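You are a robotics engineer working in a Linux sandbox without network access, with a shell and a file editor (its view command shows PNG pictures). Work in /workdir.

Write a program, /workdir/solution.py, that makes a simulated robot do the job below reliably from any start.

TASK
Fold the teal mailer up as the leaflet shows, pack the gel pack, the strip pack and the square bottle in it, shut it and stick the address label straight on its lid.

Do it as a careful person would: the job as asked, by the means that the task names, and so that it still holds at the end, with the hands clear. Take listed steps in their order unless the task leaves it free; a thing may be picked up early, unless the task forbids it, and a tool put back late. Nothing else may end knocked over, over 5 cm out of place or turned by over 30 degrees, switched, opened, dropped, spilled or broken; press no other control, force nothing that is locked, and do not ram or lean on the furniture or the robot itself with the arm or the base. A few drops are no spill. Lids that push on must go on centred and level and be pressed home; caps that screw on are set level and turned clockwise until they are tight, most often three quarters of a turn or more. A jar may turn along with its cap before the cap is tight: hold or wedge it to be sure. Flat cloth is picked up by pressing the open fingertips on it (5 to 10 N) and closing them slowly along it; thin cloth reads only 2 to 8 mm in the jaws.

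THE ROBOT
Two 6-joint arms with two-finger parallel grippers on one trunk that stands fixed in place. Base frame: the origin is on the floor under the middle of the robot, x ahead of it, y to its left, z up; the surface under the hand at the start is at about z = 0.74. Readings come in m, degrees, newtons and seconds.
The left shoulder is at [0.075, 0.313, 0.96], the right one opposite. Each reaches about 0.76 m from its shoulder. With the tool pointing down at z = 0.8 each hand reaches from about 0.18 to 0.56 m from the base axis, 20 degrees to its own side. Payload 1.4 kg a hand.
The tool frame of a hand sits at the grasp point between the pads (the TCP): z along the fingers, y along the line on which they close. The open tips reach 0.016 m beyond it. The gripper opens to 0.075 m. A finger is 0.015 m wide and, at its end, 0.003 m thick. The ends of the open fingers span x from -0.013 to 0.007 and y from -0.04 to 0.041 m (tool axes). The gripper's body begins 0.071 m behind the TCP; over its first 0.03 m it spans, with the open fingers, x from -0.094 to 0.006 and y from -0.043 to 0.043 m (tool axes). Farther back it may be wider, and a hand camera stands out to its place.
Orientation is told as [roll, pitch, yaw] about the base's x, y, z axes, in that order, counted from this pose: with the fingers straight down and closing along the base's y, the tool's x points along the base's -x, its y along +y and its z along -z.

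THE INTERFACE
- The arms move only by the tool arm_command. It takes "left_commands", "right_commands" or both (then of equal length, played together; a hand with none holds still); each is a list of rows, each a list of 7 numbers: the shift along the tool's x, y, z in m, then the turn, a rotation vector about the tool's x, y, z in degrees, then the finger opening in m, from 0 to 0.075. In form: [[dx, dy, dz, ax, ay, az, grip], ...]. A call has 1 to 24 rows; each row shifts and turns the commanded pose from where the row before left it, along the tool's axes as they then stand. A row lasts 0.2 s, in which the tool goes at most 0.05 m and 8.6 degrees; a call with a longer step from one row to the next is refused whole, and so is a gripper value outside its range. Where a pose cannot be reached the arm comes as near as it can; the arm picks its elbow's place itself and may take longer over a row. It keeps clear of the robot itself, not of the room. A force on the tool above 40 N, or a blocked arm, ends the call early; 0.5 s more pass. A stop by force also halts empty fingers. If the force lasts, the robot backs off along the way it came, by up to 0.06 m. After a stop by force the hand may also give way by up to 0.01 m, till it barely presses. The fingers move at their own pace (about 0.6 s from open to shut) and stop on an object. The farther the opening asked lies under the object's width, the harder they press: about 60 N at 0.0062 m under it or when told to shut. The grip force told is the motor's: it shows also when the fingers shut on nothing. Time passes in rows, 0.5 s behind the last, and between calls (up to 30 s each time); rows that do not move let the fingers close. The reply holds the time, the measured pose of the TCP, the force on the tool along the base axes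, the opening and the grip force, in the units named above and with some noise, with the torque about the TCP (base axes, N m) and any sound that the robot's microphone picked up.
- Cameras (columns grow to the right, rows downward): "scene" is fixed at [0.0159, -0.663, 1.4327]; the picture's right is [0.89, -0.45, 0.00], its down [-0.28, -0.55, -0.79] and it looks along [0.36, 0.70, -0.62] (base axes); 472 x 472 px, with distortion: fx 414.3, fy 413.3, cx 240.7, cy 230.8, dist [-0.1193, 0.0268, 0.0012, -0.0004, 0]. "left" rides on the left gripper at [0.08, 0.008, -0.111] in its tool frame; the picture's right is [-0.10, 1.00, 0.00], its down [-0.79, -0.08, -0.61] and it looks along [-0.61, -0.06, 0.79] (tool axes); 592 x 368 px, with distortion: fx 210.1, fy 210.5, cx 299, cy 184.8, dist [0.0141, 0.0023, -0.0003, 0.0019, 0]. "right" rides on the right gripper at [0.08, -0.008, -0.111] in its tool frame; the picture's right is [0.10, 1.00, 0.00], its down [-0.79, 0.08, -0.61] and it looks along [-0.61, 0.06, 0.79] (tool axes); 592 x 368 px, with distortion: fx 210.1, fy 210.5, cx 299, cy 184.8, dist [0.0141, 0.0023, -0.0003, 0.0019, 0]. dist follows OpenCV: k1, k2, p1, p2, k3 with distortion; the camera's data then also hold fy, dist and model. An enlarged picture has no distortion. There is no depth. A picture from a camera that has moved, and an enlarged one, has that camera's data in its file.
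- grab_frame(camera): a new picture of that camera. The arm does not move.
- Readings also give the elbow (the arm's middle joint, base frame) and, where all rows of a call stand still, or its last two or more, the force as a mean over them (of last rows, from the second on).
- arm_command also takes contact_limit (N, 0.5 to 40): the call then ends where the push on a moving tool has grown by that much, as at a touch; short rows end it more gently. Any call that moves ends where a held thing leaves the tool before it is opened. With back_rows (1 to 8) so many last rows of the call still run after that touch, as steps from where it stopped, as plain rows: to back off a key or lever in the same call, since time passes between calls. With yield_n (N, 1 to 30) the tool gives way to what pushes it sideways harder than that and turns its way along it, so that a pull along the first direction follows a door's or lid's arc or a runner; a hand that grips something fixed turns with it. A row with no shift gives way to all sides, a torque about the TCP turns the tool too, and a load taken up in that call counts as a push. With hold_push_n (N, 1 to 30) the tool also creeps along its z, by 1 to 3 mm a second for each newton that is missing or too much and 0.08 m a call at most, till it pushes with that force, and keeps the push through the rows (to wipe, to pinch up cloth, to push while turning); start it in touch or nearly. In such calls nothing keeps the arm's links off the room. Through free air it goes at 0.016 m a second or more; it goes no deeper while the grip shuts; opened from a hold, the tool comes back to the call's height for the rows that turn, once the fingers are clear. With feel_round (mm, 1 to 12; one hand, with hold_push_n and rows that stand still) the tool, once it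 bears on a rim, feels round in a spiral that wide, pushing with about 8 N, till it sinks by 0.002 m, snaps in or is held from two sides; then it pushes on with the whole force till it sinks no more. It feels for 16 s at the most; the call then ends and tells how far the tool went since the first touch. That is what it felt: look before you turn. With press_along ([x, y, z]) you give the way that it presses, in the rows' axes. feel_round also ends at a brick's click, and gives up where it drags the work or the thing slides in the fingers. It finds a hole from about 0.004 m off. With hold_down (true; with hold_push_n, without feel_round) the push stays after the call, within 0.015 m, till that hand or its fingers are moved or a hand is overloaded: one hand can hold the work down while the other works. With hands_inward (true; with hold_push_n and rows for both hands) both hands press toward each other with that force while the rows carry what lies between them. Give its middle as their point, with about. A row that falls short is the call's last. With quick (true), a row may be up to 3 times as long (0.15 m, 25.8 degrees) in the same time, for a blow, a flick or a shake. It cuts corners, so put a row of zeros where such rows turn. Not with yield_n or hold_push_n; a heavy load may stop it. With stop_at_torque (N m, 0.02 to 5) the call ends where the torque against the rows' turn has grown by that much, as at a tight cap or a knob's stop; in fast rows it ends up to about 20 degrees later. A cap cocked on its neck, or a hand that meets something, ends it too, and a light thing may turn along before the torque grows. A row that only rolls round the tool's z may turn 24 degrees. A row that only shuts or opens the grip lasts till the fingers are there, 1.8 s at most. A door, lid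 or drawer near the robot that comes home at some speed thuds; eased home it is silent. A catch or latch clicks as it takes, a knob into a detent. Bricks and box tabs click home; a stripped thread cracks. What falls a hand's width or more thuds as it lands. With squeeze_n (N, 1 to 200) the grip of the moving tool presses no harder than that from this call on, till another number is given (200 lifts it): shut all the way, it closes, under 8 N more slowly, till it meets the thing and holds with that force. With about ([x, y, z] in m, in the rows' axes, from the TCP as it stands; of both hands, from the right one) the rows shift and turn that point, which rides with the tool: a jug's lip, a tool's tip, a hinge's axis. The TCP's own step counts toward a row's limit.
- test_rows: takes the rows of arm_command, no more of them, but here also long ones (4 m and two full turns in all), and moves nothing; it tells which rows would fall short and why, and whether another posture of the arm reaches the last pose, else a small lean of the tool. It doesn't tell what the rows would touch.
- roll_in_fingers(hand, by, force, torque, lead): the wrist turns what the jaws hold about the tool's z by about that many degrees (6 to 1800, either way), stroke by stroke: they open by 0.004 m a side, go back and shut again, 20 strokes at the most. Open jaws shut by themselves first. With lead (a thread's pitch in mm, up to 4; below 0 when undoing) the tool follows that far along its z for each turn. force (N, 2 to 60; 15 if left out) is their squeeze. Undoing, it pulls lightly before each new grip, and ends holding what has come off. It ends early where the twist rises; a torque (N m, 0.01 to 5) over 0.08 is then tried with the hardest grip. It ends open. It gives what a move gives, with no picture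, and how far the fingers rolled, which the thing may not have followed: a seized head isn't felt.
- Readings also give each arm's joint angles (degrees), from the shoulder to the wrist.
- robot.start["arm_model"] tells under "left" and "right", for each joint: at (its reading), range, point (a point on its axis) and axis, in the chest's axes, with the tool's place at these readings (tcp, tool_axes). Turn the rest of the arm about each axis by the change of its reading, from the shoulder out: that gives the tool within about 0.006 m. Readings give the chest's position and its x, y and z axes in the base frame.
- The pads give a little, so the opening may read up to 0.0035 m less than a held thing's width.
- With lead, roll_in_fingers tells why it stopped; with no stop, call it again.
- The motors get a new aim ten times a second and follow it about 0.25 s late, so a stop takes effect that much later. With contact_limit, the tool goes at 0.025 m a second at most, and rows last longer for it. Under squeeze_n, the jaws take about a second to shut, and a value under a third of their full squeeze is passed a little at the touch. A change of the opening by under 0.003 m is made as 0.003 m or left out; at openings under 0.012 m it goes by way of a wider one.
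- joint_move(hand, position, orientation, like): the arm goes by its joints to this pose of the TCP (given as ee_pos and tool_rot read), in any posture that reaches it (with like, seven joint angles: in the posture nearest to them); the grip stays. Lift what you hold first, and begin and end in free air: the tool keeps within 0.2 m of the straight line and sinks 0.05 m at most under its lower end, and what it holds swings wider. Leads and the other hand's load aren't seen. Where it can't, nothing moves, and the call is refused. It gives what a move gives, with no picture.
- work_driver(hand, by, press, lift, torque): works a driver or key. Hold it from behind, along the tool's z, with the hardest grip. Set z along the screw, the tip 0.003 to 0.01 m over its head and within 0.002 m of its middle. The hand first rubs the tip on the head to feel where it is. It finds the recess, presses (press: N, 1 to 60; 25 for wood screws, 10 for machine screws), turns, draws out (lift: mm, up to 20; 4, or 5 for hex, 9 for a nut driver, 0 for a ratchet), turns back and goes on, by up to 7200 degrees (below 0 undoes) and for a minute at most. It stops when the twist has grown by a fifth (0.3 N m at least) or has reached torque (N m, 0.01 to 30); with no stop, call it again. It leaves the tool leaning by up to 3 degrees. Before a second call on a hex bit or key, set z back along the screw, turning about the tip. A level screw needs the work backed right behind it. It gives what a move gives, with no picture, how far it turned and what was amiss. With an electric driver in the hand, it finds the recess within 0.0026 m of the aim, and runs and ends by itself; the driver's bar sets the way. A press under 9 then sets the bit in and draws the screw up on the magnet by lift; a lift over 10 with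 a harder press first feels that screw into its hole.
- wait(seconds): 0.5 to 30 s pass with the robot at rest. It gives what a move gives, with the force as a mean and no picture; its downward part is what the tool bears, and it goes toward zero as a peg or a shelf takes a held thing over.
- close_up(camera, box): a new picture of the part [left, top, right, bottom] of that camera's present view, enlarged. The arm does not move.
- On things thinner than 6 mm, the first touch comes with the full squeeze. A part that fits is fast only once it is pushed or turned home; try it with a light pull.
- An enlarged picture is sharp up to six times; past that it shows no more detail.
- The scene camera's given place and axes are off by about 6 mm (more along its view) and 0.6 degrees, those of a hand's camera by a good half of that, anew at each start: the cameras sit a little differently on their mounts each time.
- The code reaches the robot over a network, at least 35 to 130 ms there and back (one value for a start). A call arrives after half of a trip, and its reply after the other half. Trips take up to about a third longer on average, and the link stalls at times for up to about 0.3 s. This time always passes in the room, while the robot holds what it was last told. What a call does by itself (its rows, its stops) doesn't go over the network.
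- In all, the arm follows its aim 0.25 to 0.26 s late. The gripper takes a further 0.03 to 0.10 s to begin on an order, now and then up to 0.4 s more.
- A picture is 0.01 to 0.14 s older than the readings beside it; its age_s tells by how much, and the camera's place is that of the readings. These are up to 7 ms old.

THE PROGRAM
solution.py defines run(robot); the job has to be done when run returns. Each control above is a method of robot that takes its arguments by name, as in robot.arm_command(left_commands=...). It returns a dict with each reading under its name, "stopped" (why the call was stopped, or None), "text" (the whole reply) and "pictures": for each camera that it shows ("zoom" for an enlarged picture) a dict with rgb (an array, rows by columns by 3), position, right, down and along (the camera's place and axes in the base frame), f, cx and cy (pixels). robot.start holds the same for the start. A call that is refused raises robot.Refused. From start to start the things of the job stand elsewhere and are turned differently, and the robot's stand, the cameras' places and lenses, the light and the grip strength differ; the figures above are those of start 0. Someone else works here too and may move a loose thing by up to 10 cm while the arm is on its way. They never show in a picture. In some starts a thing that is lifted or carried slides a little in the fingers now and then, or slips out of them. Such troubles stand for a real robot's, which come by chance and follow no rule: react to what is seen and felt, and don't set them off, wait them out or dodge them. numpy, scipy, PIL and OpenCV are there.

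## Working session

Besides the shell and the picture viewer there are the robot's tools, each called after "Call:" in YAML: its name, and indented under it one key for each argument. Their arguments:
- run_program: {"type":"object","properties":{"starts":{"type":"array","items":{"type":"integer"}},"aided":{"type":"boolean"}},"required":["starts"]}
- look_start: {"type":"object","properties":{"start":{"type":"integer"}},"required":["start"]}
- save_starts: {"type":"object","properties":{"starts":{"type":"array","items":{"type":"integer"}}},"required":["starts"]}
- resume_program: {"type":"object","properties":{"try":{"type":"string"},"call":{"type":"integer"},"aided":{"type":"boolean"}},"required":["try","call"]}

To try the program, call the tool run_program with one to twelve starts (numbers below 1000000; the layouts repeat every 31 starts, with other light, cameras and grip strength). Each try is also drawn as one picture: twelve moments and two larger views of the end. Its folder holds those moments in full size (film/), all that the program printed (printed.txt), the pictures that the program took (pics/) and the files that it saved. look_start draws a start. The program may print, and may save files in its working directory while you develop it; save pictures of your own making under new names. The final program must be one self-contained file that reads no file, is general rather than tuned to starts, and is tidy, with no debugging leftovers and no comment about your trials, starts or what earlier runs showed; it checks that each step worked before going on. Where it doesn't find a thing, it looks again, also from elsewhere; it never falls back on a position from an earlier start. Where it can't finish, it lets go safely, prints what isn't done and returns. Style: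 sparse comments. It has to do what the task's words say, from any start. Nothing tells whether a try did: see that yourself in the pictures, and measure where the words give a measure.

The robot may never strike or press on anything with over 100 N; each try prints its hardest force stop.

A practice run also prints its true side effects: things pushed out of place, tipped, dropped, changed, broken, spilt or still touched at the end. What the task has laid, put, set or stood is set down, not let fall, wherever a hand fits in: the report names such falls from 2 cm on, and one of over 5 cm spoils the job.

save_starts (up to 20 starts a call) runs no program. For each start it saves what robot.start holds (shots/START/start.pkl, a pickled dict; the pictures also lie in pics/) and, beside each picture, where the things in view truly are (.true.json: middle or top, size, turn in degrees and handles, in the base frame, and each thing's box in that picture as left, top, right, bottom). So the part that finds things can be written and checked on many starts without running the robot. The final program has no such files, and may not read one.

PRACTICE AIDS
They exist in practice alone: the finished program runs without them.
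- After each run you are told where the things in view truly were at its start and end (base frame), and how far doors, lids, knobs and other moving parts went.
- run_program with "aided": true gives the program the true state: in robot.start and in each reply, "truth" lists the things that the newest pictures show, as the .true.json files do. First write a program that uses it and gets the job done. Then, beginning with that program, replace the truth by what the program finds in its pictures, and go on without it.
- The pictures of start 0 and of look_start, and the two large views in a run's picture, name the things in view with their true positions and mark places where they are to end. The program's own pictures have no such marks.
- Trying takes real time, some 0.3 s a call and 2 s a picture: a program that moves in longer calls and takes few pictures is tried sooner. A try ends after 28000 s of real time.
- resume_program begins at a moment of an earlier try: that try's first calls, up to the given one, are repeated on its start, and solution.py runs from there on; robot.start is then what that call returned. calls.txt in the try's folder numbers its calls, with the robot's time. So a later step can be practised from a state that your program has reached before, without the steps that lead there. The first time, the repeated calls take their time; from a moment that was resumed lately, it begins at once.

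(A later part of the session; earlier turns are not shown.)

```bash
cd /workdir && cat src/a_geom.py src/b_arm.py
```

```text
"""Folds the teal mailer, packs it, shuts it and labels it. Lengths in mm, angles in degrees."""
import itertools
import re

import cv2
import numpy as np
from scipy.optimize import least_squares
from scipy.spatial import ConvexHull, cKDTree
from scipy.spatial.transform import Rotation

X, Y, Z = np.eye(3)
DOWN = np.diag([-1.0, 1.0, -1.0])
TABLE = 740.0
SIGNS = {count: list(itertools.product((1, -1), repeat=count)) for count in (1, 2, 3)}


class Failure(Exception):
    pass


class NoRoom(Failure):
    pass


# ---------------------------------------------------------------- geometry

def vec(*a):
    return np.array(a, float)


def unit(v):
    v = np.asarray(v, float)
    return v / np.maximum(np.linalg.norm(v, axis=-1, keepdims=True), 1e-12)


def sin(a):
    return np.sin(np.radians(a))


def cos(a):
    return np.cos(np.radians(a))


def bearing(v):
    return float(np.degrees(np.arctan2(v[1], v[0])))


def wrap(a, period=360.0):
    return (a + period / 2) % period - period / 2


def turn(rotvec):
    return cv2.Rodrigues(np.radians(np.asarray(rotvec, float)))[0]


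def rotvec(R):
    return Rotation.from_matrix(R[:3, :3]).as_rotvec(degrees=True)


def pose(p=(0, 0, 0), R=None):
    T = np.eye(4)
    T[:3, 3] = p
    if R is not None:
        T[:3, :3] = R[:3, :3]
    return T


def inv(T):
    return pose(-T[:3, :3].T @ T[:3, 3], T[:3, :3].T)


def apply(T, points):
    return np.asarray(points, float) @ T[:3, :3].T + T[:3, 3]


def about(point, rv):
    R = turn(rv)
    return pose(point - R @ point, R)


def flat(x, y, yaw, z=TABLE):
    return pose((x, y, z), turn(Z * yaw))


def shifted(T, d):
    return pose(T[:3, 3] + d, T)


def blend(A, B, t):
    return pose(A[:3, 3] + t * (B[:3, 3] - A[:3, 3]), A[:3, :3] @ turn(t * rotvec(inv(A) @ B)))


# ---------------------------------------------------------------- arms

WRIST = vec(-44.0, 0, -166.3)
TIP = vec(0, 0, 16.0)
UPPER, FORE, FORE_RISE, DROP = 264.0, np.hypot(245, 60), bearing((245, 60)), 74.0
LOW = vec(-140, -88, 20, -88, -88, -118)
HIGH = vec(140, 118, 175, 88, 88, 118)
STIFFNESS = vec(80, 80, 80, 10, 11, 10) * np.radians(1000)
FRICTION = vec(0.24, 0.54, 0.45, 0.31, 0.37, 0.33)
SIDE = {'left': 1, 'right': -1}


def forward(side, q):
    """Pose of the fingertips for joint angles q."""
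    pitch, rise = q[1] + q[2] + q[3] - 180, 90 + FORE_RISE - q[1] - q[2]
    r = 20 + UPPER * sin(q[1]) + FORE * cos(rise) - DROP * sin(pitch)
    z = 960 + UPPER * cos(q[1]) + FORE * sin(rise) - DROP * cos(pitch)
    R = turn(Z * q[0]) @ turn(Y * pitch) @ turn(X * q[4]) @ turn(Z * q[5]) @ DOWN
    return pose(vec(60 + r * cos(q[0]), 300 * side + r * sin(q[0]), z) + R @ (TIP - WRIST), R)


def inverse(side, T):
    """Joint angles for a fingertip pose, and the room left to the nearest limit."""
    w = apply(T, WRIST - TIP) - (60, 300 * side, 960)
    swing = bearing(w)
    R = turn(-Z * swing) @ T[:3, :3] @ DOWN
    pitch = bearing((R[2, 2], R[0, 2]))
    lean = -np.degrees(np.arcsin(np.clip(R[1, 2], -1, 1)))
    r, z = np.hypot(w[0], w[1]) - 20 + DROP * sin(pitch), w[2] + DROP * cos(pitch)
    d = np.hypot(r, z)
    up = bearing((r, z)) + np.degrees(np.arccos(min(1, (UPPER ** 2 + d * d - FORE ** 2) / (2 * UPPER * d))))
    rise = bearing((r - UPPER * cos(up), z - UPPER * sin(up)))
    q = vec(swing, 90 - up, FORE_RISE + up - rise, pitch + 90 - FORE_RISE + rise, lean, bearing((R[1, 1], R[1, 0])))
    return q, min((q - LOW).min(), (HIGH - q).min()) + min(0, UPPER + FORE - d)


def levers(side, q):
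    """The torque on each joint for a unit push of the fingertips along x, y and z."""
    return np.array([forward(side, q + d)[:3, 3] - forward(side, q)[:3, 3] for d in np.eye(6) / 100]) * np.degrees(100)


def axes(side, q):
    return np.array([rotvec(forward(side, q + d) @ inv(forward(side, q))) for d in np.eye(6) / 100]) * 100


def bent(side, T, push):
    """The pose to command so that the fingertips push like this at T."""
    q = inverse(side, T)[0]
    return forward(side, q + levers(side, q) @ push / STIFFNESS)


class Aim:
    """A waypoint: the fingertips' pose, opening and push, the folds that have changed by then, and what may be touched."""

    def __init__(self, T, grip=None, push=(0, 0, 0), folds=None, touch=(), twist=(0, 0, 0)):
        self.T, self.grip, self.folds, self.touch = T, grip, folds or {}, touch
        self.push, self.twist = np.array(push, float), np.array(twist, float)


class Arm:
    """One arm. Its poses are those of the point between the fingertips."""

    def __init__(self, name, reading):
        self.name, self.side = name, SIDE[name]
        self.bias, self.slack, self.strayed = np.zeros(6), np.zeros(6), False
        self.note(reading)
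        self.grip = min(75.0, self.width)
        self.restart(self.read)

    def note(self, reading):
        R = Rotation.from_euler('xyz', reading[self.name + '_tool_rot'], degrees=True).as_matrix() @ DOWN
        self.read = pose(np.array(reading[self.name + '_ee_pos']) * 1000, R) @ pose(TIP)
        self.width = reading[self.name + '_grip_width'] * 1000

    def restart(self, T):
        self.sent, self.wanted, self.push, self.twist = T, T, np.zeros(3), np.zeros(3)

    def to_true(self, T, bias=None):
        q = inverse(self.side, T)[0]
        return forward(self.side, q + (self.bias if bias is None else bias)) @ inv(forward(self.side, q)) @ T

    def to_read(self, T):
        return self.to_true(T, -self.bias)

    def room(self, T):
        return inverse(self.side, self.to_read(T))[1]

    @property
    def at(self):
        return self.to_true(self.read)

    @property
    def goal(self):
        return self.to_true(self.wanted)

    @property
    def lag(self):
        return np.linalg.norm((self.wanted - self.read)[:3, 3])

    @property
    def force(self):
        """The push of the fingertips, from how far the soft joints have given."""
        q = inverse(self.side, self.read)[0]
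        given = inverse(self.side, self.sent)[0] - q
        A = levers(self.side, q) / (STIFFNESS * FRICTION)[:, None]
        return np.linalg.lstsq(A, given / FRICTION, rcond=None)[0]

    def stiffness(self, along):
        return 1 / (np.square(levers(self.side, inverse(self.side, self.read)[0]) @ along) / STIFFNESS).sum() / np.radians(1)

    def push_for(self, shift):
        """How much more push it takes to make up for this shift of the fingertips."""
        J = levers(self.side, inverse(self.side, self.read)[0])
        return np.linalg.solve(J.T @ (J / STIFFNESS[:, None]) * np.radians(1), shift)

    def commands(self, stations):
        """Poses to command so that the joints, with their give and friction, pass through these stations."""
        last, out = inverse(self.side, self.read)[0], []
        for T, grip, (push, twist) in stations:
            q, room = inverse(self.side, T)
            if room < -12:
                raise Failure(f'the {self.name} arm cannot reach far enough')
            self.slack, last = np.clip(self.slack + (q - last) / 0.25, -1, 1), q
            give = levers(self.side, q) @ push / STIFFNESS if push.any() else 0
            give = give + (axes(self.side, q) @ twist / STIFFNESS if twist.any() else 0)
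            out.append((forward(self.side, np.clip(q + FRICTION * self.slack + give, LOW, HIGH)), grip))
        return out


def row(A, B, grip):
    step = pose(TIP) @ inv(A) @ B @ pose(-TIP)
    return [*map(float, step[:3, 3] / 1000), *map(float, rotvec(step)), float(np.clip(grip, 0, 75)) / 1000]


def rows_needed(A, B, speed, spin):
    step = row(A, B, 0)
    return max(np.linalg.norm(step[:3]) * 5000 / speed, np.linalg.norm(step[3:6]) * 5 / spin)


class Body:
    """Sends fingertip paths of one or both arms to the robot."""

    def __init__(self, robot):
        self.robot = robot
        self.left, self.right = Arm('left', robot.start), Arm('right', robot.start)
        self.clicks = 0

    def note(self, reply):
        for arm in (self.left, self.right):
            arm.note(reply)
            if reply['stopped']:
                arm.restart(arm.read)
                arm.strayed = True
        self.clicks += ''.join(re.findall('heard:.*', reply['text'])).count('click')
        return reply

    def move(self, paths, speed=150, spin=32, rest=0, **options):
        """paths: arm -> list of poses or aims; the lists are played in step."""
        stations = {arm: [(arm.wanted, arm.grip, np.array([arm.push, arm.twist]))] for arm in paths}
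        for k in range(max(map(len, paths.values()))):
            legs, n = {}, 1
            for arm, path in paths.items():
                A, g, f = stations[arm][-1]
                aim = path[min(k, len(path) - 1)]
                aim = aim if isinstance(aim, Aim) else Aim(aim)
                B = arm.to_read(aim.T)
                n = max(n, rows_needed(A, B, speed, spin), np.linalg.norm(aim.push - f[0]) / 3)
                legs[arm] = A, B, g, g if aim.grip is None else aim.grip, f, np.array([aim.push, aim.twist])
            n = int(np.ceil(n - 1e-6))
            for arm, (A, B, g, h, f, e) in legs.items():
                stations[arm] += [(blend(A, B, t), g + (h - g) * t, f + (e - f) * t) for t in np.arange(1, n + 1) / n]
        tracks = {arm: [(arm.sent, arm.grip)] + arm.commands(s[1:] + s[-1:] * rest) for arm, s in stations.items()}
        rows = {arm: [] for arm in paths}
        for i in range(1, len(next(iter(tracks.values())))):
            n = int(max(rows_needed(t[i - 1][0], t[i][0], 240, 42) for t in tracks.values())) + 1
            for arm, t in tracks.items():
                steps = [blend(t[i - 1][0], t[i][0], j / n) for j in range(n + 1)]
                rows[arm] += [row(A, B, t[i][1]) for A, B in zip(steps, steps[1:])]
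        for arm in paths:
            arm.sent, (arm.wanted, arm.grip, (arm.push, arm.twist)) = tracks[arm][-1][0], stations[arm][-1]
        holders = {other: [Aim(other.goal, other.grip, other.push)] for other in (self.left, self.right)
                   if other not in paths and other.push.any()}
        for i in range(0, len(rows[arm]), 24):
            part = {arm.name + '_commands': r[i:i + 24] for arm, r in rows.items()}
            reply = self.note(self.robot.arm_command(**part, **options))
            if reply['stopped']:
                if holders:
                    self.move(holders)
                break
            for arm in paths:
                short = re.findall(arm.name + r' hand out of reach.*short by ([\d.]+) m', reply['text'])
                arm.strayed |= bool(short)
                if short and float(short[0]) > 0.025:
                    arm.restart(arm.read)
                    raise Failure(f'the {arm.name} hand cannot reach far enough')
        return reply

    def jump(self, arm, T):
        """A move by the joints, which also renews the commanded pose."""
        goal = arm.to_read(T)
        angles = Rotation.from_matrix(goal[:3, :3] @ DOWN).as_euler('xyz', degrees=True)
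        try:
            reply = self.robot.joint_move(hand=arm.name, position=(apply(goal, -TIP) / 1000).tolist(),
                                          orientation=angles.tolist())
        except self.robot.Refused:
            return False
        arm.restart(goal)
        arm.strayed = False
        return not self.note(reply)['stopped']
```

```bash
cd /workdir && cat src/c_model.py src/c_room.py src/e_job.py
```

```text
# ---------------------------------------------------------------- the mailer
# Its frame: origin under the middle of the floor, x to the right, y toward the lid.

HALF = 1.5


def mirrored(half):
    return half + [(-x, y) for x, y in half[::-1]]


def die_cut():
    """name -> (parent, point on the crease, outward direction, outline) in the flat blank."""
    ear = [(95, 56.8), (139.5, 56.8), (143.3, 61), (143.3, 93), (119, 107.3), (95, 109)]
    wing = [(87, 114.3), (92, 114.7), (100, 117.3), (110, 124.5), (120, 135), (128.5, 146.5), (135, 157),
            (135, 191.7), (87, 208.8)]
    flap = [(81.8, 216), (81.8, 246), (80, 254.5), (75.4, 260.7), (69.2, 265), (61, 267)]
    panels = {'floor': (None, (0, 0), (0, 0), mirrored([(98.3, -54), (98.3, 54)])),
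              'front': ('floor', (0, -54), (0, -1), mirrored([(95, -111.3), (95, -54)])),
              'back': ('floor', (0, 54), (0, 1), mirrored([(95, 54), (95, 112)])),
              'lid': ('back', (0, 112), (0, 1), mirrored([(87, 112), (87, 216)])),
              'flap': ('lid', (0, 216), (0, 1), mirrored(flap))}
    for s in (1, -1):
        parts = {'front ear': ('front', 95, [(x, -y) for x, y in ear[::-1]]),
                 'back ear': ('back', 95, ear),
                 'wing': ('lid', 87, wing),
                 'outer': ('floor', 98.3, [(98.3, -55), (156.3, -55), (156.3, 55), (98.3, 55)]),
                 'top': (('outer', s), 156.3, [(156.3, -51), (163, -50.7), (163, 50.7), (156.3, 51)]),
                 'inner': (('top', s), 163, [(163, -50.7), (218.1, -48.4), (218.1, 48.4), (163, 50.7)])}
        for name, (parent, at, outline) in parts.items():
            panels[name, s] = parent, (s * at, 0), (s, 0), [(s * x, y) for x, y in outline[::s]]
    return {name: (parent, vec(*at, HALF), vec(*out, 0), np.array([(*p, HALF) for p in outline]))
            for name, (parent, at, out, outline) in panels.items()}


PANELS = die_cut()
NAMES = list(PANELS)
CREASES = NAMES[1:]


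def frames(angles):
    """Where the folds take each panel, in the mailer's frame."""
    out = {'floor': np.eye(4)}
    for name in CREASES:
        parent, at, outward, _ = PANELS[name]
        out[name] = out[parent] @ about(at, vec(outward[1], -outward[0], 0) * angles.get(name, 0))
    return out


def cut_edges(step=4.0):
    """Points along the cut edges: panel index, place and outward direction."""
    found = []
    for k, (name, (_, _, _, outline)) in enumerate(PANELS.items()):
        for a, b in zip(outline, np.roll(outline, -1, 0)):
            n, d = int(np.linalg.norm(b - a) / step), unit(b - a)
            out = vec(d[1], -d[0], 0)
            for t in (np.arange(n) + 0.5) / max(n, 1):
                p = a + t * (b - a)
                joined = any(cv2.pointPolygonTest(o[3][:, :2].astype('f4'), tuple((p + out / 2)[:2]), False) >= 0
                             for o in PANELS.values())
                notch, tab = name == 'front' and abs(p[0]) < 12, abs(p[0]) > 218 and 16 < abs(p[1]) < 40
                if not (joined or notch or tab):
                    found.append((k, p, out))
    for s in (1, -1):
        for t in (1, -1):
            for y in (21, 26, 31, 36):
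                found += [(0, vec(s * 88.8, t * y, HALF), s * X), (0, vec(s * 93.6, t * y, HALF), -s * X)]
            found += [(0, vec(s * 91.2, t * 16.8, HALF), t * Y), (0, vec(s * 91.2, t * 39.6, HALF), -t * Y)]
    for a in (30, 60, 90, 120, 150):
        found.append((1, vec(10.4 * cos(a), 10.4 * sin(a) - 111.3, HALF), -vec(cos(a), sin(a), 0)))
    return [np.array(column) for column in zip(*found)]


EDGE_PANEL, EDGE_AT, EDGE_OUT = cut_edges()


def panel_points(outline, step=6.0):
    rim = [a + t * (b - a) for a, b in zip(outline, np.roll(outline, -1, 0))
           for t in np.arange(0, 1, step / np.linalg.norm(b - a))]
    low, high = outline.min(0), outline.max(0)
    inside = [(x, y, HALF) for x in np.arange(low[0] + 4, high[0], 9) for y in np.arange(low[1] + 4, high[1], 9)
              if cv2.pointPolygonTest(outline[:, :2].astype('f4'), (x, y), False) > 0]
    return np.array(rim + inside)


POINTS = {name: panel_points(panel[3]) for name, panel in PANELS.items()}


# ---------------------------------------------------------------- room for the hands

NOTHING = np.zeros((0, 3))


def block(xs, ys, zs):
    return np.array([(x, y, z) for x in xs for y in ys for z in zs], float)


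def solid(T, size, step=10.0):
    """Points that fill a cuboid."""
    return apply(T, block(*(np.linspace(-s / 2, s / 2, int(s / step) + 2) for s in size)))


CASING = [block((-94, 6), (-48, 48), (-117, -80)), block((-76, -12), (-32, 32), (-215, -117)),
          block((66, 100), (-22, 22), (-150, -115)), block((-20, 70), (-8, 8), (-140, -120))]
FINGER_CUTS = [block((x, 6), (0, t), (z,)) for z, x, t in ((0, -6, 3), (-22, -24, 8), (-45, -48, 18), (-62, -92, 27),
                                                           (-80, -94, 28))]
FINGER = [np.vstack(pair) for pair in zip(FINGER_CUTS, FINGER_CUTS[1:])]
CASING_FACES, FINGER_FACES = ([np.unique(ConvexHull(part).equations.round(6), axis=0) for part in parts]
                              for parts in (CASING, FINGER))
CASING_POINTS = np.unique(np.vstack([(p[:, None] + p).reshape(-1, 3) / 2 for p in CASING]), axis=0)
BULK, BULK_RADII = np.array([(87, -8, -136), (-44, -6, -195), (-37, -2, -59)]), vec(31, 52, 88)


def fingers(width):
    return [(part + Y * width / 2) * (1, s, 1) for s in (1, -1) for part in FINGER]


def hand_points(T, width):
    return apply(T, np.vstack([CASING_POINTS] + fingers(width)))


def outside(faces, p):
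    return min((p @ H[:, :3].T + H[:, 3]).max(1).min() for H in faces) if len(p) else 50.0


def hand_gaps(T, width, points):
    """How far the nearest of the points lies from the gripper's casing and from its fingers."""
    p = apply(inv(T), points)
    p = p[(abs(p - (0, 0, -105)) < (130, 90, 140)).all(1)]
    near = p[(p[:, 2] > -100) & (p[:, 0] < 30)]
    return (outside(CASING_FACES, p[p[:, 2] < -50]),
            outside(FINGER_FACES, np.c_[near[:, 0], abs(near[:, 1]) - width / 2, near[:, 2]]))


def link_points(side, T):
    """Points along the middle of the wrist's motor, the wrist and the forearm."""
    q = inverse(side, T)[0]
    out, wrist = vec(cos(q[0]), sin(q[0]), 0), apply(T, WRIST - TIP)
    pitch = q[1] + q[2] + q[3] - 180
    knuckle = wrist + DROP * (out * sin(pitch) + Z * cos(pitch))
    elbow = vec(60, 300 * side, 960) + out * (20 + UPPER * sin(q[1])) + Z * UPPER * cos(q[1])
    motor = wrist + 65 * (out * cos(pitch) - Z * sin(pitch))
    return np.vstack([np.linspace(motor, wrist, 3), (wrist + knuckle) / 2, np.linspace(knuckle, elbow, 8)])


class Posture:
    """An arm as an obstacle."""

    def __init__(self, side, T, width):
        self.T, self.width, self.points, self.links = T, width, hand_points(T, width), link_points(side, T)

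    def gap(self, other):
        gaps = [np.linalg.norm(self.links[:, None] - other.links, axis=2).min() - 100]
        for a, b in ((self, other), (other, self)):
            gaps += [*hand_gaps(a.T, a.width, b.points), np.linalg.norm(a.points[:, None] - b.links, axis=2).min() - 52]
        return min(gaps)

    def link_gap(self, points):
        return np.linalg.norm(self.links[:7, None] - points[::3], axis=2).min(initial=90) - 40

    def table_gap(self):
        z = self.points[:, 2] - TABLE
        upper = apply(inv(self.T), self.points)[:, 2] < -30
        return min(z[upper].min(), self.links[:, 2].min() - TABLE - 45)

    def trunk_gap(self):
        x, y, z = apply(self.T, BULK).T
        gaps = [np.linalg.norm(np.maximum(v, 0), axis=0) + np.minimum(v.max(0), 0)
                for v in (np.array([x - 150, z - 845]), np.array([x - 100, abs(abs(y) - 300) - 40, z - 962]))]
        return (np.minimum(*gaps) - BULK_RADII).min()


def search(misses, usual, spread, tries=24):
    """The values within the spread that miss least, with a slight liking for the usual ones."""
    usual, spread = np.array(usual, float), np.array(spread, float)

    def residuals(u):
        return np.r_[misses(usual + u * spread), 0.25 * u]

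    def cost(u):
        return np.square(residuals(u)).sum()

    best = np.zeros(len(usual))
    if cost(best) > 0.02:
        best = least_squares(residuals, best, jac=lambda u: slopes(residuals, u), bounds=(-1, 1), max_nfev=10,
                             ftol=0.02).x
    if cost(best) > 1:
        guess = min(np.random.default_rng(0).uniform(-0.8, 0.8, (tries, len(usual))), key=cost)
        best = min(best, least_squares(residuals, guess, jac=lambda u: slopes(residuals, u), bounds=(-1, 1),
                                       max_nfev=10, ftol=0.02).x, key=cost)
    return usual + best * spread


def slopes(function, x, step=0.03):
    here = function(x)
    return np.array([function(x + d) - here for d in np.eye(len(x)) * step]).T / step


# ---------------------------------------------------------------- planning moves

def hand(p, yaw, lean=0.0, toward=None):
    """Fingertips at p, the sloping side of the fingers toward yaw, the tips leaning toward a bearing."""
    toward = yaw if toward is None else toward
    return pose(p, turn(vec(sin(toward), -cos(toward), 0) * lean) @ turn(Z * yaw) @ DOWN)


def sided(s, T):
    """A hand's pose in the mailer's frame, mirrored where s is -1."""
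    return np.diag([s, 1, 1, 1]) @ T @ np.diag([1, s, 1, 1])


def backed(T, d):
    return T @ pose((0, 0, -d))


def in_reach(arm, T):
    """The pose, drawn toward the shoulder as far as the arm needs."""
    inward = unit((vec(60, 300 * arm.side, 0) - T[:3, 3]) * (1, 1, 0))
    return next((E for d in range(0, 200, 8) if arm.room(E := shifted(T, inward * d)) > 6), T)


def joint_line(arm, A, B):
    a, b = inverse(arm.side, A)[0], inverse(arm.side, B)[0]
    n = int(max(np.linalg.norm(A[:3, 3] - B[:3, 3]) / 28, abs(a - b).max() / 12)) + 1
    swept = [forward(arm.side, a + t * (b - a)) for t in np.arange(1, n) / n]
    straight = [pose(p, T) for p, T in zip(np.linspace(A[:3, 3], B[:3, 3], n + 1)[1:], swept)]
    return (straight if all(arm.room(T) > 1 for T in straight) else swept) + [B]


class Mover:
    # The room wanted: to joint limits, the table, the trunk, things from casing and fingers, and the other arm.
    ROOM = vec(6, 12, 20, 12, 5, 20)
    edge = 0.0

    def __init__(self, robot):
        self.robot = robot
        self.body = Body(robot)
        self.left, self.right = self.body.left, self.body.right
        self.sight = Sight(robot, self.body)
        self.finder = Finder(self.sight)
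        self.places, self.things, self.cards = {}, {}, {}

    def other(self, arm):
        return self.left if arm is self.right else self.right

    def go(self, arm, *path, **options):
        return self.body.move({arm: list(path)}, **options)

    def rest_pose(self, arm):
        return hand((300, 290 * arm.side, 940), -45 * arm.side, 25)

    def way(self, v, s=1):
        return self.sight.place[:3, :3] @ (vec(*v) * (s, 1, 1))

    def card(self, changes):
        """Points on each panel after these changes to the folds and the place."""
        folds = {**self.sight.folds, **changes}
        place = folds.pop('place', self.sight.place)
        key = tuple(folds.values())
        if key not in self.cards:
            if len(self.cards) > 300:
                self.cards.clear()
            self.cards[key] = {name: apply(T, POINTS[name]) for name, T in frames(folds).items()}
        return {name: apply(place, points) for name, points in self.cards[key].items()}

    def obstacles(self, changes):
        return {name: p[p[:, 2] > TABLE + 8] for name, p in {**self.card(changes), **self.things}.items()}

    def crowding(self, changes):
        """How far the mailer would fall short of room to the things, the trunk and the table's edge."""
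        card = np.vstack(list(self.card(changes).values()))[::3]
        gaps = [cKDTree(points).query(card, distance_upper_bound=60)[0].min() for points in self.things.values()]
        gaps += [card[:, 0].min() - 150, apply(changes['place'], block((-70, 70), (-54, 54), (0,)))[:, 0].min() - self.edge + 15]
        return np.maximum(0, 1 - np.array(gaps) / 25)

    def postures(self, arm, aim=None):
        """Where the arm is and, if it pushes, where it is commanded to be."""
        aim = aim or Aim(arm.goal, arm.grip, arm.push)
        poses = [aim.T] + ([bent(arm.side, aim.T, aim.push)] if np.linalg.norm(aim.push) > 3 else [])
        return [Posture(arm.side, T, aim.grip) for T in poses]

    def room(self, scenes):
        """The room of each hand in each scene (arm -> aim); an arm that is left out stays where it is."""
        present, found = {arm: self.postures(arm) for arm in (self.left, self.right)}, []
        for scene in scenes:
            placed = {**present, **{arm: self.postures(arm, aim) for arm, aim in scene.items()}}
            apart = min(a.gap(b) for a in placed[self.left] for b in placed[self.right])
            parts = self.obstacles({k: v for aim in scene.values() for k, v in aim.folds.items()})
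            for arm, aim in scene.items():
                me = placed[arm][0]
                firm, soft = (np.vstack([NOTHING] + [p for name, p in parts.items() if (name in aim.touch) == touched])
                              for touched in (False, True))
                casing, finger = hand_gaps(aim.T, aim.grip, firm)
                found.append((min(arm.room(p.T) for p in placed[arm]), me.table_gap(),
                              min(p.trunk_gap() for p in placed[arm]),
                              min(casing, hand_gaps(aim.T, aim.grip, soft)[0], me.link_gap(firm), me.link_gap(soft)),
                              finger, apart))
        return np.array(found)

    def wants(self, scenes):
        """How far the scenes fall short of the room wanted."""
        flips = 0
        for arm in (self.left, self.right):
            joints = [inverse(arm.side, scene[arm].T)[0][5] for scene in scenes if arm in scene]
            flips += (abs(np.diff(joints)) > 170).sum()
        moved = [self.crowding(aim.folds) for scene in scenes for aim in scene.values() if 'place' in aim.folds]
        return np.r_[np.ravel(moved), np.maximum(0, 1 - self.room(scenes) / self.ROOM).ravel(), 10.0 * flips]

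    def plan(self, make, usual, spread, choices=((),)):
        """Values near the usual ones, after one of the choices, for which the scenes from make have room."""
        def cost(choice, values):
            return np.square(self.wants(make(*choice, *values))).sum()

        found = []
        for choice in sorted(choices, key=lambda choice: cost(choice, usual)):
            values = search(lambda values: self.wants(make(*choice, *values)), usual, spread)
            found.append((cost(choice, values), (*choice, *values)))
            if found[-1][0] < 0.3:
                break
        best = min(found)[1]
        least = self.room(make(*best)).min(0)
        log('plan', make.__name__, np.round(best), least.round(), min(found)[0], why(self, make(*best)))
        if (least < (0, -2, -5, -4, -4, -8)).any():
            raise NoRoom('the hands have no room')
        return best

    def plan_scenes(self, make, *ranges):
        return make(*self.plan(make, *ranges))

    def route(self, arm, T, grip):
        """A clear way from where the hand is to T."""
        A, best = arm.goal, (np.inf, None)
        for rise, out in [(0, 0)] + [(r, o) for o in (0, 70, 150) for r in (30, 70, 120, 180, 240)]:
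            tops = [pose((*E[:2, 3], max(E[2, 3], min(A[2, 3], T[2, 3]) + rise)), E) for E in (A, T)]
            tops = [shifted(E, (-out / 3, out * arm.side, 0)) for E in tops] if rise else []
            stops = [A, *tops, T]
            aims = [Aim(E, grip) for P, Q in zip(stops, stops[1:]) for E in joint_line(arm, P, Q)]
            cost = (rise + out) / 500 + 3 * np.square(self.wants([{arm: aim} for aim in aims])[:-7]).sum()
            if cost < best[0]:
                best = cost, aims
            if best[0] < 0.3 + rise / 500:
                break
        if best[0] > 2:
            log('route', arm.name, best[0], self.room([{arm: aim} for aim in best[1]]).min(0).round())
        return best[1]

    def travel(self, arm, aim, *then, **options):
        if arm.strayed:
            self.body.jump(arm, arm.at)
        return self.go(arm, *self.route(arm, aim.T, aim.grip), *then, **options)

    def park(self, arm):
        self.travel(arm, Aim(self.rest_pose(arm), arm.grip), speed=200)

    def overview(self, arms):
        """Pictures of the table from above, ending in the rest pose."""
        shots = []
        for x, z, lean in ((300, 1010, 0), (470, 1000, 18), (None, None, None)):
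            self.body.move({arm: [Aim(hand((x, 300 * arm.side, z), 0, lean) if x else self.rest_pose(arm), 0)]
                            for arm in arms}, speed=200, rest=1)
            shots += [self.sight.shoot(arm.name) for arm in arms]
        return shots

    def note_thing(self, name, place):
        self.places[name] = place
        if name == LABEL:
            self.things[name] = solid(place @ pose((0, 25, -FEEDER_TOP / 2)), (120, 143, FEEDER_TOP), 15)
        else:
            self.things[name] = solid(place @ pose(Z * SIZES[name][2] / 2), SIZES[name])

    def find(self, name, shots, near=None, reach=140):
        """Looks for a thing in the pictures, on its side of the table or near a place."""
        x, y, _ = np.moveaxis(GRID, 2, 0)
        allowed = (x > self.edge) & (x < 820) & (abs(y) < 600) & ((y < -100) if name == LABEL else (y > -50))
        if near is not None:
            allowed = np.hypot(x - near[0, 3], y - near[1, 3]) < reach
        score, place = self.finder.search(name, shots, allowed, self.places)
        if score > 0.45:
            self.note_thing(name, self.finder.refine(name, shots, place))
        log('find', name, score, off(name, self.places.get(name)))
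        return score > 0.45

    def survey(self):
        arms = self.left, self.right
        shots = self.overview(arms) + [self.sight.shoot('scene')]
        log('blank', self.sight.find_blank(shots[-3:]))
        for shot in shots[::-1][:3]:
            log('fit', self.sight.fit([shot], (24, 18, 12, 8, 5, 3, 3)))
        for arm in arms:
            self.calibrate(arm)
        for shot in shots:
            self.finder.sort_pixels(shot)
        keep_shots(self, 'survey', shots)
        self.edge, self.things['border'] = self.finder.free_table(shots)
        far = self.things['border'][(self.things['border'][:, 0] > self.edge + 300) & (abs(self.things['border'][:, 1]) < 450)]
        self.things['leaflet'] = np.vstack([far + (0.3 * z, 0, z) for z in range(15, 200, 25)])
        log('edge', self.edge, far[:, 0].min(), err(self))
        for name in SIZES:
            if not self.find(name, [shot for shot in shots if shot.camera == ('right' if name == LABEL else 'left')]):
                raise Failure(f'the {name} is not to be seen')

    def calibrate(self, arm):
        centre, s, tips = apply(self.sight.place, (0, 40, 0)), arm.side, False
        ahead = bearing(centre - (60, 300 * s, 0))
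        for back, height, yaw, lean, toward in ((60, 110, 0, 25, 0), (30, 70, -60, 25, -40), (10, 60, 0, 15, 0),
                                                (50, 70, 70, 25, 50)):
            p = centre + (-back * cos(ahead), -back * sin(ahead), height)
            self.go(arm, Aim(in_reach(arm, hand(p, ahead + s * yaw, lean, ahead + s * toward)), 0 if tips else 75), rest=1)
            tips = tips or self.sight.see_fingertips(arm)
            log('calib', tips, self.sight.fit([self.sight.shoot(arm.name)], (14, 10, 6, 4, 3)))
        self.go(arm, Aim(self.rest_pose(arm), 0))
```

```bash
cd /workdir && cat src/f_fold.py | head -290
```

```text
# ---------------------------------------------------------------- folding

def family(name):
    """A panel and all that hangs on it."""
    return [name] + [n for child in CREASES if PANELS[child][0] == name for n in family(child)]


def side_parts(s):
    return family(('outer', s)) + [('front ear', s), ('back ear', s)]


class Pinch:
    """Where the fingertips hold a panel: this far along its crease and from it, slanting toward the crease's end."""

    def __init__(self, name, flip, along, radius, slant):
        _, at, out, _ = PANELS[name]
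        side = abs(np.cross(out, Z))
        z = -out * cos(slant) - side * sin(slant)
        self.name, self.flip, self.along, self.radius, self.slant = name, flip, along, radius, slant
        double = name[0] == 'outer'
        self.local = pose(at + side * along + out * radius + double * 3.3 * Z, np.c_[np.cross(flip * Z, z), flip * Z, z])
        self.touch = side_parts(name[1]) if double else family(name)

    def aim(self, place, folds, grip=0, press=0, back=0):
        T = backed(place @ frames(folds)[self.name] @ self.local, back)
        return Aim(T, grip, -Z * press, {**folds, 'place': place}, () if grip else self.touch)

    def seen(self, sight, T):
        """The pinch that a hand at T really has."""
        parent, at, out, _ = PANELS[self.name]
        side = abs(np.cross(out, Z))
        T = inv(sight.place @ frames(sight.folds)[parent]) @ T
        p = T[:3, 3] - at
        return Pinch(self.name, self.flip, p @ side, np.hypot(p @ out, p[2]), -np.degrees(np.arcsin(T[:3, 2] @ side)))


def tipped(place, angle):
    """The mailer tipped up about its front crease."""
    return place @ about(vec(0, -54, 0), X * angle)


class Folder(Mover):
    EAR_STANCES = {-1: (28, 0, 160, 0, 150), 1: (38, 0, 180, 0, 145)}
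    # The inner fingertip's x and z, the hand's roll and opening, and the folds of the outer wall and the rest.
    ROLL = np.array([(234, 12, 38, 0, 0, 0), (205, 10, 42, 0, 8, 4), (196, 30, 42, 0, 16, 12), (164, 50, 36, 0, 35, 25),
                     (130, 70, 32, 42, 58, 25), (98, 81, 29, 68, 88, 20), (73, 78, 26, 66, 90, 60),
                     (52, 68, 20, 62, 90, 85), (54, 48, 12, 55, 90, 110), (62, 30, 4, 44, 90, 135),
                     (70, 19, 0, 35, 90, 150), (87, 38, 0, 16, 90, 178)], float)
    ROLL_AGAIN = np.vstack([ROLL[:4], [(130, 78, 38, 75, 50, 115), (100, 76, 38, 75, 50, 115), (70, 74, 36, 72, 65, 115),
                                       (50, 70, 26, 66, 85, 115)], ROLL[8:]])
    grip, misfit = None, np.eye(4)

    def arm_at(self, s):
        return self.right if s > 0 else self.left

    def look(self, *arms, moved=0):
        """Fits the mailer to new pictures; searches for it where it doesn't lie as expected."""
        sight, best = self.sight, (-1,)
        if moved:
            sight.expect_place(sight.place, moved)
        before = sight.x.copy(), sight.P.copy()
        for _ in range(3):
            shots = [sight.zoom('scene', np.vstack(list(self.card({}).values())), 8 + moved / 2)]
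            shots += [sight.shoot(arm.name) for arm in arms]
            share = sight.fit(shots, [r for r in (30, 24, 18) if r < 2 * moved] + [14, 10, 6, 4, 3])
            best = max(best, (share, sight.x.copy(), sight.P.copy()), key=lambda fit: fit[0])
            place, folds = sight.place, sight.folds
            offset = climb(lambda d: sum(shot.overlap(place @ flat(*d * (6, 6, 3), 0), folds) for shot in shots), 3, (4, 2, 1))
            log('look', share, offset, err(self))
            if np.linalg.norm(offset) < (3 if share > 0.4 else 1):
                break
            sight.keep(*before)
            sight.expect_place(place @ flat(*offset * (6, 6, 3), 0), 12)
            moved = max(moved, 12)
        sight.keep(*best[1:])
        return best[0]

    def let_go(self, arm, width=36, back=45):
        self.go(arm, Aim(arm.goal, arm.grip), Aim(arm.goal, width), rest=2)
        self.go(arm, backed(arm.goal, back))

    def follow(self, arm, aim_at, stops, effort, most):
        """Goes through the stops against a crease, each time with as much more effort as the last step lacked.

        The aims' pushes are those for each newton of effort along the way.
        """
        for stop in stops:
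            aim = aim_at(stop)
            ahead = unit((aim.T - aim_at(stop - 1).T)[:3, 3])
            aim.push *= effort
            self.go(arm, aim, speed=90)
            lag = (arm.goal - arm.at)[:3, 3] @ ahead
            effort = float(np.clip(effort + 0.9 * arm.stiffness(ahead) * lag, 0.5, most))
            if stop == stops[-1]: log('follow', stop, lag, effort, state(self, arm))
        return effort

    def steer(self, arm, aim_at, stops, effort, most, sure=True):
        """Goes through the stops against a crease, with as much push as it takes to get to each.

        The aims' pushes give the way in which the effort is expected.
        """
        aside = np.zeros(3)
        for stop in stops:
            for attempt in range(7):
                aim = aim_at(stop)
                ahead = unit(aim.push)
                aim.push = ahead * effort + aside
                self.go(arm, aim, speed=70)
                lag = (aim_at(stop).T - arm.at)[:3, 3]
                more, behind = 0.8 * arm.push_for(lag), lag @ ahead
                effort = float(np.clip(effort + more @ ahead + 0.3 * attempt * (behind > 3), 0, most))
                aside += more - ahead * (more @ ahead)
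                aside *= min(1, most / 2 / (np.linalg.norm(aside) + 1e-9))
                if behind < 3.5 and np.linalg.norm(lag - behind * ahead) < 4:
                    break
            log('steer', stop, attempt, self.sight.place[:3, :3].T @ lag, effort, self.sight.place[:3, :3].T @ aside)
            if behind > 7 and sure:
                raise Failure('a crease does not give')
            aside /= 2
        return effort

    def pry_pose(self, flip, x, pitch, roll, shift=0, rise=0):
        """Open fingers, one tip at the front wall's edge and one on the floor; a roll below 0 lifts the second."""
        R = turn(X * -roll) @ turn(Y * pitch) @ turn(Z * 90 * (1 - flip)) @ DOWN
        across = turn(X * -roll) @ Y * 37.5
        edge = vec(x, shift - 111.3, rise)
        return self.sight.place @ pose(edge + (across if roll < -2.3 else vec(0, 75, 3) - across), R)

    def pry_front(self):
        """Catches the front wall's edge with one fingertip and levers it up about the other, which holds the floor down."""
        def prying(side, flip, half, x, pitch, roll):
            return [{self.arm_at(side): Aim(self.pry_pose(flip, half * x, pitch, *where), 75, -Z * press, touch=family('front'))}
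                    for where, press in (((-8, -10, 35), 0), ((0,), 20), ((roll,), 20))]

        side, flip, half, x, pitch, most = self.plan(prying, (45, 0, 28), (22, 22, 8), SIGNS[3])
        arm = self.arm_at(side)

        def at(*where):
            return self.pry_pose(flip, half * x, pitch, *where)

        def pressing(roll, grip, drive=6, press=25, share=1.0):
            T = about(apply(level, Y * flip * 37.5), self.way(-X) * (roll + 2.3)) @ level
            return Aim(T, grip, self.way((0, drive, -press)), twist=np.cross(T[:3, 1] * flip * 39, -Z * press * share))

        self.travel(arm, Aim(at(-8, -10, 35), 75), rest=1)
        self.look(arm, moved=6)
        self.go(arm, at(-8, -10, 10), Aim(at(-8, -10), 75, -Z * 2), Aim(at(-8, 7), 75, self.way((0, 1, -2))), speed=30, rest=1)
        cramped = 245 - apply(self.sight.place, Y * -111)[0]
        if cramped > 15:
            self.go(arm, Aim(at(-8, cramped + 10), 75, self.way((0, 1, -2))), at(-8, cramped, 40), speed=40)
            self.sight.expect_place(self.sight.place @ pose(Y * (cramped + 8)), 1)
            return self.look(arm, moved=16)
        shift = (arm.at - at(-8))[:3, 3] @ self.way(Y)
        self.go(arm, Aim(at(-2.3, shift), 75, self.way((0, 1.5, -16))), speed=30, rest=2)
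        level, reached = arm.at, 0
        self.go(arm, pressing(-2.3, 75, share=0.9), rest=1)
        self.go(arm, pressing(-2.3, 0, share=0.9), rest=3, squeeze_n=11)
        for roll, press in ((3, 25), (8, 24), (14, 22), (20, 22), (most, 22)):
            if self.go(arm, pressing(roll, 0, press=press), spin=20)['stopped'] or arm.width < 50:
                break
            reached = roll
        log('pry', reached, arm.width)
        self.go(arm, Aim(pressing(reached, 0).T, 75, -Z * 12), rest=3, squeeze_n=200)
        self.go(arm, pressing(reached, 0).T, at(0, -5, 45))
        front = self.sight.folds['front']
        self.sight.expect('front', max(front, 0.5 * (front + 1.2 * reached - 8)), 5)
        self.sight.expect_place(self.sight.place @ pose(Y * max(0, shift)), 1)
        self.look(arm, moved=8)

    def front_aims(self, flip, along, slant):
        """Steep open fingers come down before the raised front wall, move on till its edge touches them, and shut."""
        place, front = self.sight.place, self.sight.folds['front']
        steep = max(front, min(front + 35, 65))
        depth = min(27, (57.3 * sin(front) - 5 * cos(steep) - 6 * abs(sin(slant))) / sin(steep))
        pinch = Pinch('front', flip, along, 57.3 - depth, slant)
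        shut = shifted(pinch.aim(place, {'front': steep}).T,
                       57.3 * self.way((0, cos(steep) - cos(front), sin(front) - sin(steep))))
        wide = shifted(shut, 17 * self.way((0, sin(steep), cos(steep))))
        before = shifted(wide, self.way(-Y) * 12)
        return pinch, steep, [Aim(T, grip, touch=family('front')) for T, grip in (
            (backed(before, 45), 38), (before, 38), (shifted(wide, self.way(Y) * 3), 38), (shut, 0))]

    def take_front(self, arm, *stance):
        pinch, steep, aims = self.front_aims(*stance)
        self.travel(arm, aims[0])
        self.go(arm, *aims[1:], speed=50, rest=3)
        self.go(arm, pinch.aim(self.sight.place, {'front': steep}, press=6), speed=50, rest=2)
        log('front taken', steep, pinch.radius, arm.width)
        if not 1 < arm.width < 4.5:
            self.let_go(arm)
            return None
        return pinch, steep

    def carrying(self, pinch, there, angles, press, count):
        """Aims that slide the mailer to a place while the front wall's fold goes from one angle to another."""
        return [pinch.aim(blend(self.sight.place, there, t), {'front': np.interp(t, (0, 1), angles)}, press=press)
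                for t in np.linspace(0, 1, count)]

    def cranking(self, flip, along, slant, *there):
        pinch = Pinch('front', flip, along, 33, slant)
        aims = [pinch.aim(flat(*there), {'front': front}, press=press) for front, press in ((60, 0), (100, 8), (156, 16))]
        aims[-1].T = shifted(aims[-1].T, Z * 12)
        return [{self.left: aim} for aim in aims]

    def bring_front(self, goal):
        """Takes the front wall with either hand, bends it up and slides the mailer toward this place."""
        def bringing(side, flip, half, along, slant, *there):
            pinch, steep, aims = self.front_aims(flip, half * along, slant)
            aims = aims[:3:2] + self.carrying(pinch, flat(*there), (steep, 90), 7, 4) + [pinch.aim(flat(*there), {'front': 62})]
            return [{self.arm_at(side): aim} for aim in aims]

        side, flip, half, along, slant, *there = self.plan(bringing, (42, 0, *goal), (20, 25, 60, 120, 70), SIGNS[3])
        arm, there = self.arm_at(side), flat(*there)
        taken = self.take_front(arm, flip, half * along, slant)
        if taken:
            pinch, steep = taken
            self.go(arm, *self.carrying(pinch, there, (steep, 90), 7, 9), speed=100, rest=1)
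            self.go(arm, *[pinch.aim(there, {'front': a}, press=4) for a in (75, 62)])
            self.let_go(arm)
            self.sight.expect_place(there, 6)
            self.sight.expect('front', 50, 8)
        self.park(arm)
        self.look(self.left, self.right, moved=14)

    def crank_front(self):
        """Folds the front wall so far over that it springs back to upright."""
        arm = self.left

        def cranking(flip, along, slant, *there):
            return [{arm: aim} for aim in self.front_aims(flip, along, slant)[2][:3:2]] + self.cranking(flip, along, slant, *there)

        start = self.sight.place
        flip, along, slant, *there = self.plan(cranking, (-38, -8, *start[:2, 3], bearing(start[:, 0])), (18, 15, 50, 60, 25),
                                               SIGNS[1])
        taken, there = self.take_front(arm, flip, along, slant), flat(*there)
        if taken:
            pinch, steep = taken
            self.go(arm, *self.carrying(pinch, there, (steep, 70), 3, 4), rest=1)
            self.sight.expect_place(there, 6)
            self.go(arm, *[pinch.aim(there, {'front': a}, press=8 + max(0, a - 110) / 5) for a in np.linspace(80, 156, 9)], rest=1)
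            snap(self, 'over', arm=arm)
            self.robot.wait(seconds=30)
            self.go(arm, *[pinch.aim(there, {'front': a}, press=(a - 80) / 6) for a in range(145, 84, -10)])
            self.let_go(arm)
            self.sight.expect('front', 85, 8)
            for s in (1, -1):
                self.sight.expect(('front ear', s), -28, 8)
        self.park(arm)
        self.look(self.left, self.right, moved=8)

    def fold_front(self):
        goal = self.plan(self.cranking, (-38, -8, max(self.edge + 80, 400), -40, -45), (18, 15, 80, 100, 35), SIGNS[1])[3:]
        for attempt in itertools.count():
            place, front = self.sight.place, self.sight.folds['front']
            if front > 75:
                return
            if attempt > 14:
                raise Failure('the front wall does not stay up')
            if front < max(12, 20 - attempt):
                self.pry_front()
            elif front < 38 or np.linalg.norm(place[:2, 3] - goal[:2]) > 50 or abs(wrap(bearing(place[:, 0]) - goal[2])) > 20:
                self.bring_front(goal)
            else:
                self.crank_front()

    def fold_back(self):
        """One hand lifts the mailer by its front wall; the other takes the lid and folds the back wall with it."""
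        left, right, start, front = self.left, self.right, self.sight.place, self.sight.folds['front']

        def stages(flip, along, slant, lid_slant, *there):
            wall, lid, place = Pinch('front', flip, along, 30, slant), Pinch('lid', -1, -72, 28, lid_slant), flat(*there)
            raised = tipped(shifted(place, Z * 35), 22)
            return wall, lid, [
                {right: wall.aim(start, {'front': front}, 40)},
                {right: wall.aim(raised, {'front': 52}), left: lid.aim(raised, {'front': 52}, 60)},
                {right: Aim(self.rest_pose(right), 0), left: lid.aim(place, {'back': 132, 'lid': -6}, press=10)},
                {left: lid.aim(raised, {'front': 52}, 60, back=85)}]

        def lifting(*values):
            return stages(*values)[2]

        def holding(side, x, y, yaw, lean, toward):
            held = Aim(place @ hand((x, y, 3), side + yaw, lean, toward), 0, -Z * 15)
            return [{right: held, left: lid.aim(place, {'back': back})} for back in (45, 95)]

        values = self.plan(lifting, (45, 10, -62, *start[:2, 3], bearing(start[:, 0])), (30, 25, 12, 50, 60, 25),
                           SIGNS[1])
        (wall, lid, scenes), place = stages(*values), flat(*values[-3:])
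        held = holding(*self.plan(holding, (40, 10, 0, 28, 90), (30, 15, 30, 8, 40), ((0,), (180,))))[0][right]
        raised = shifted(place, Z * 35)
```

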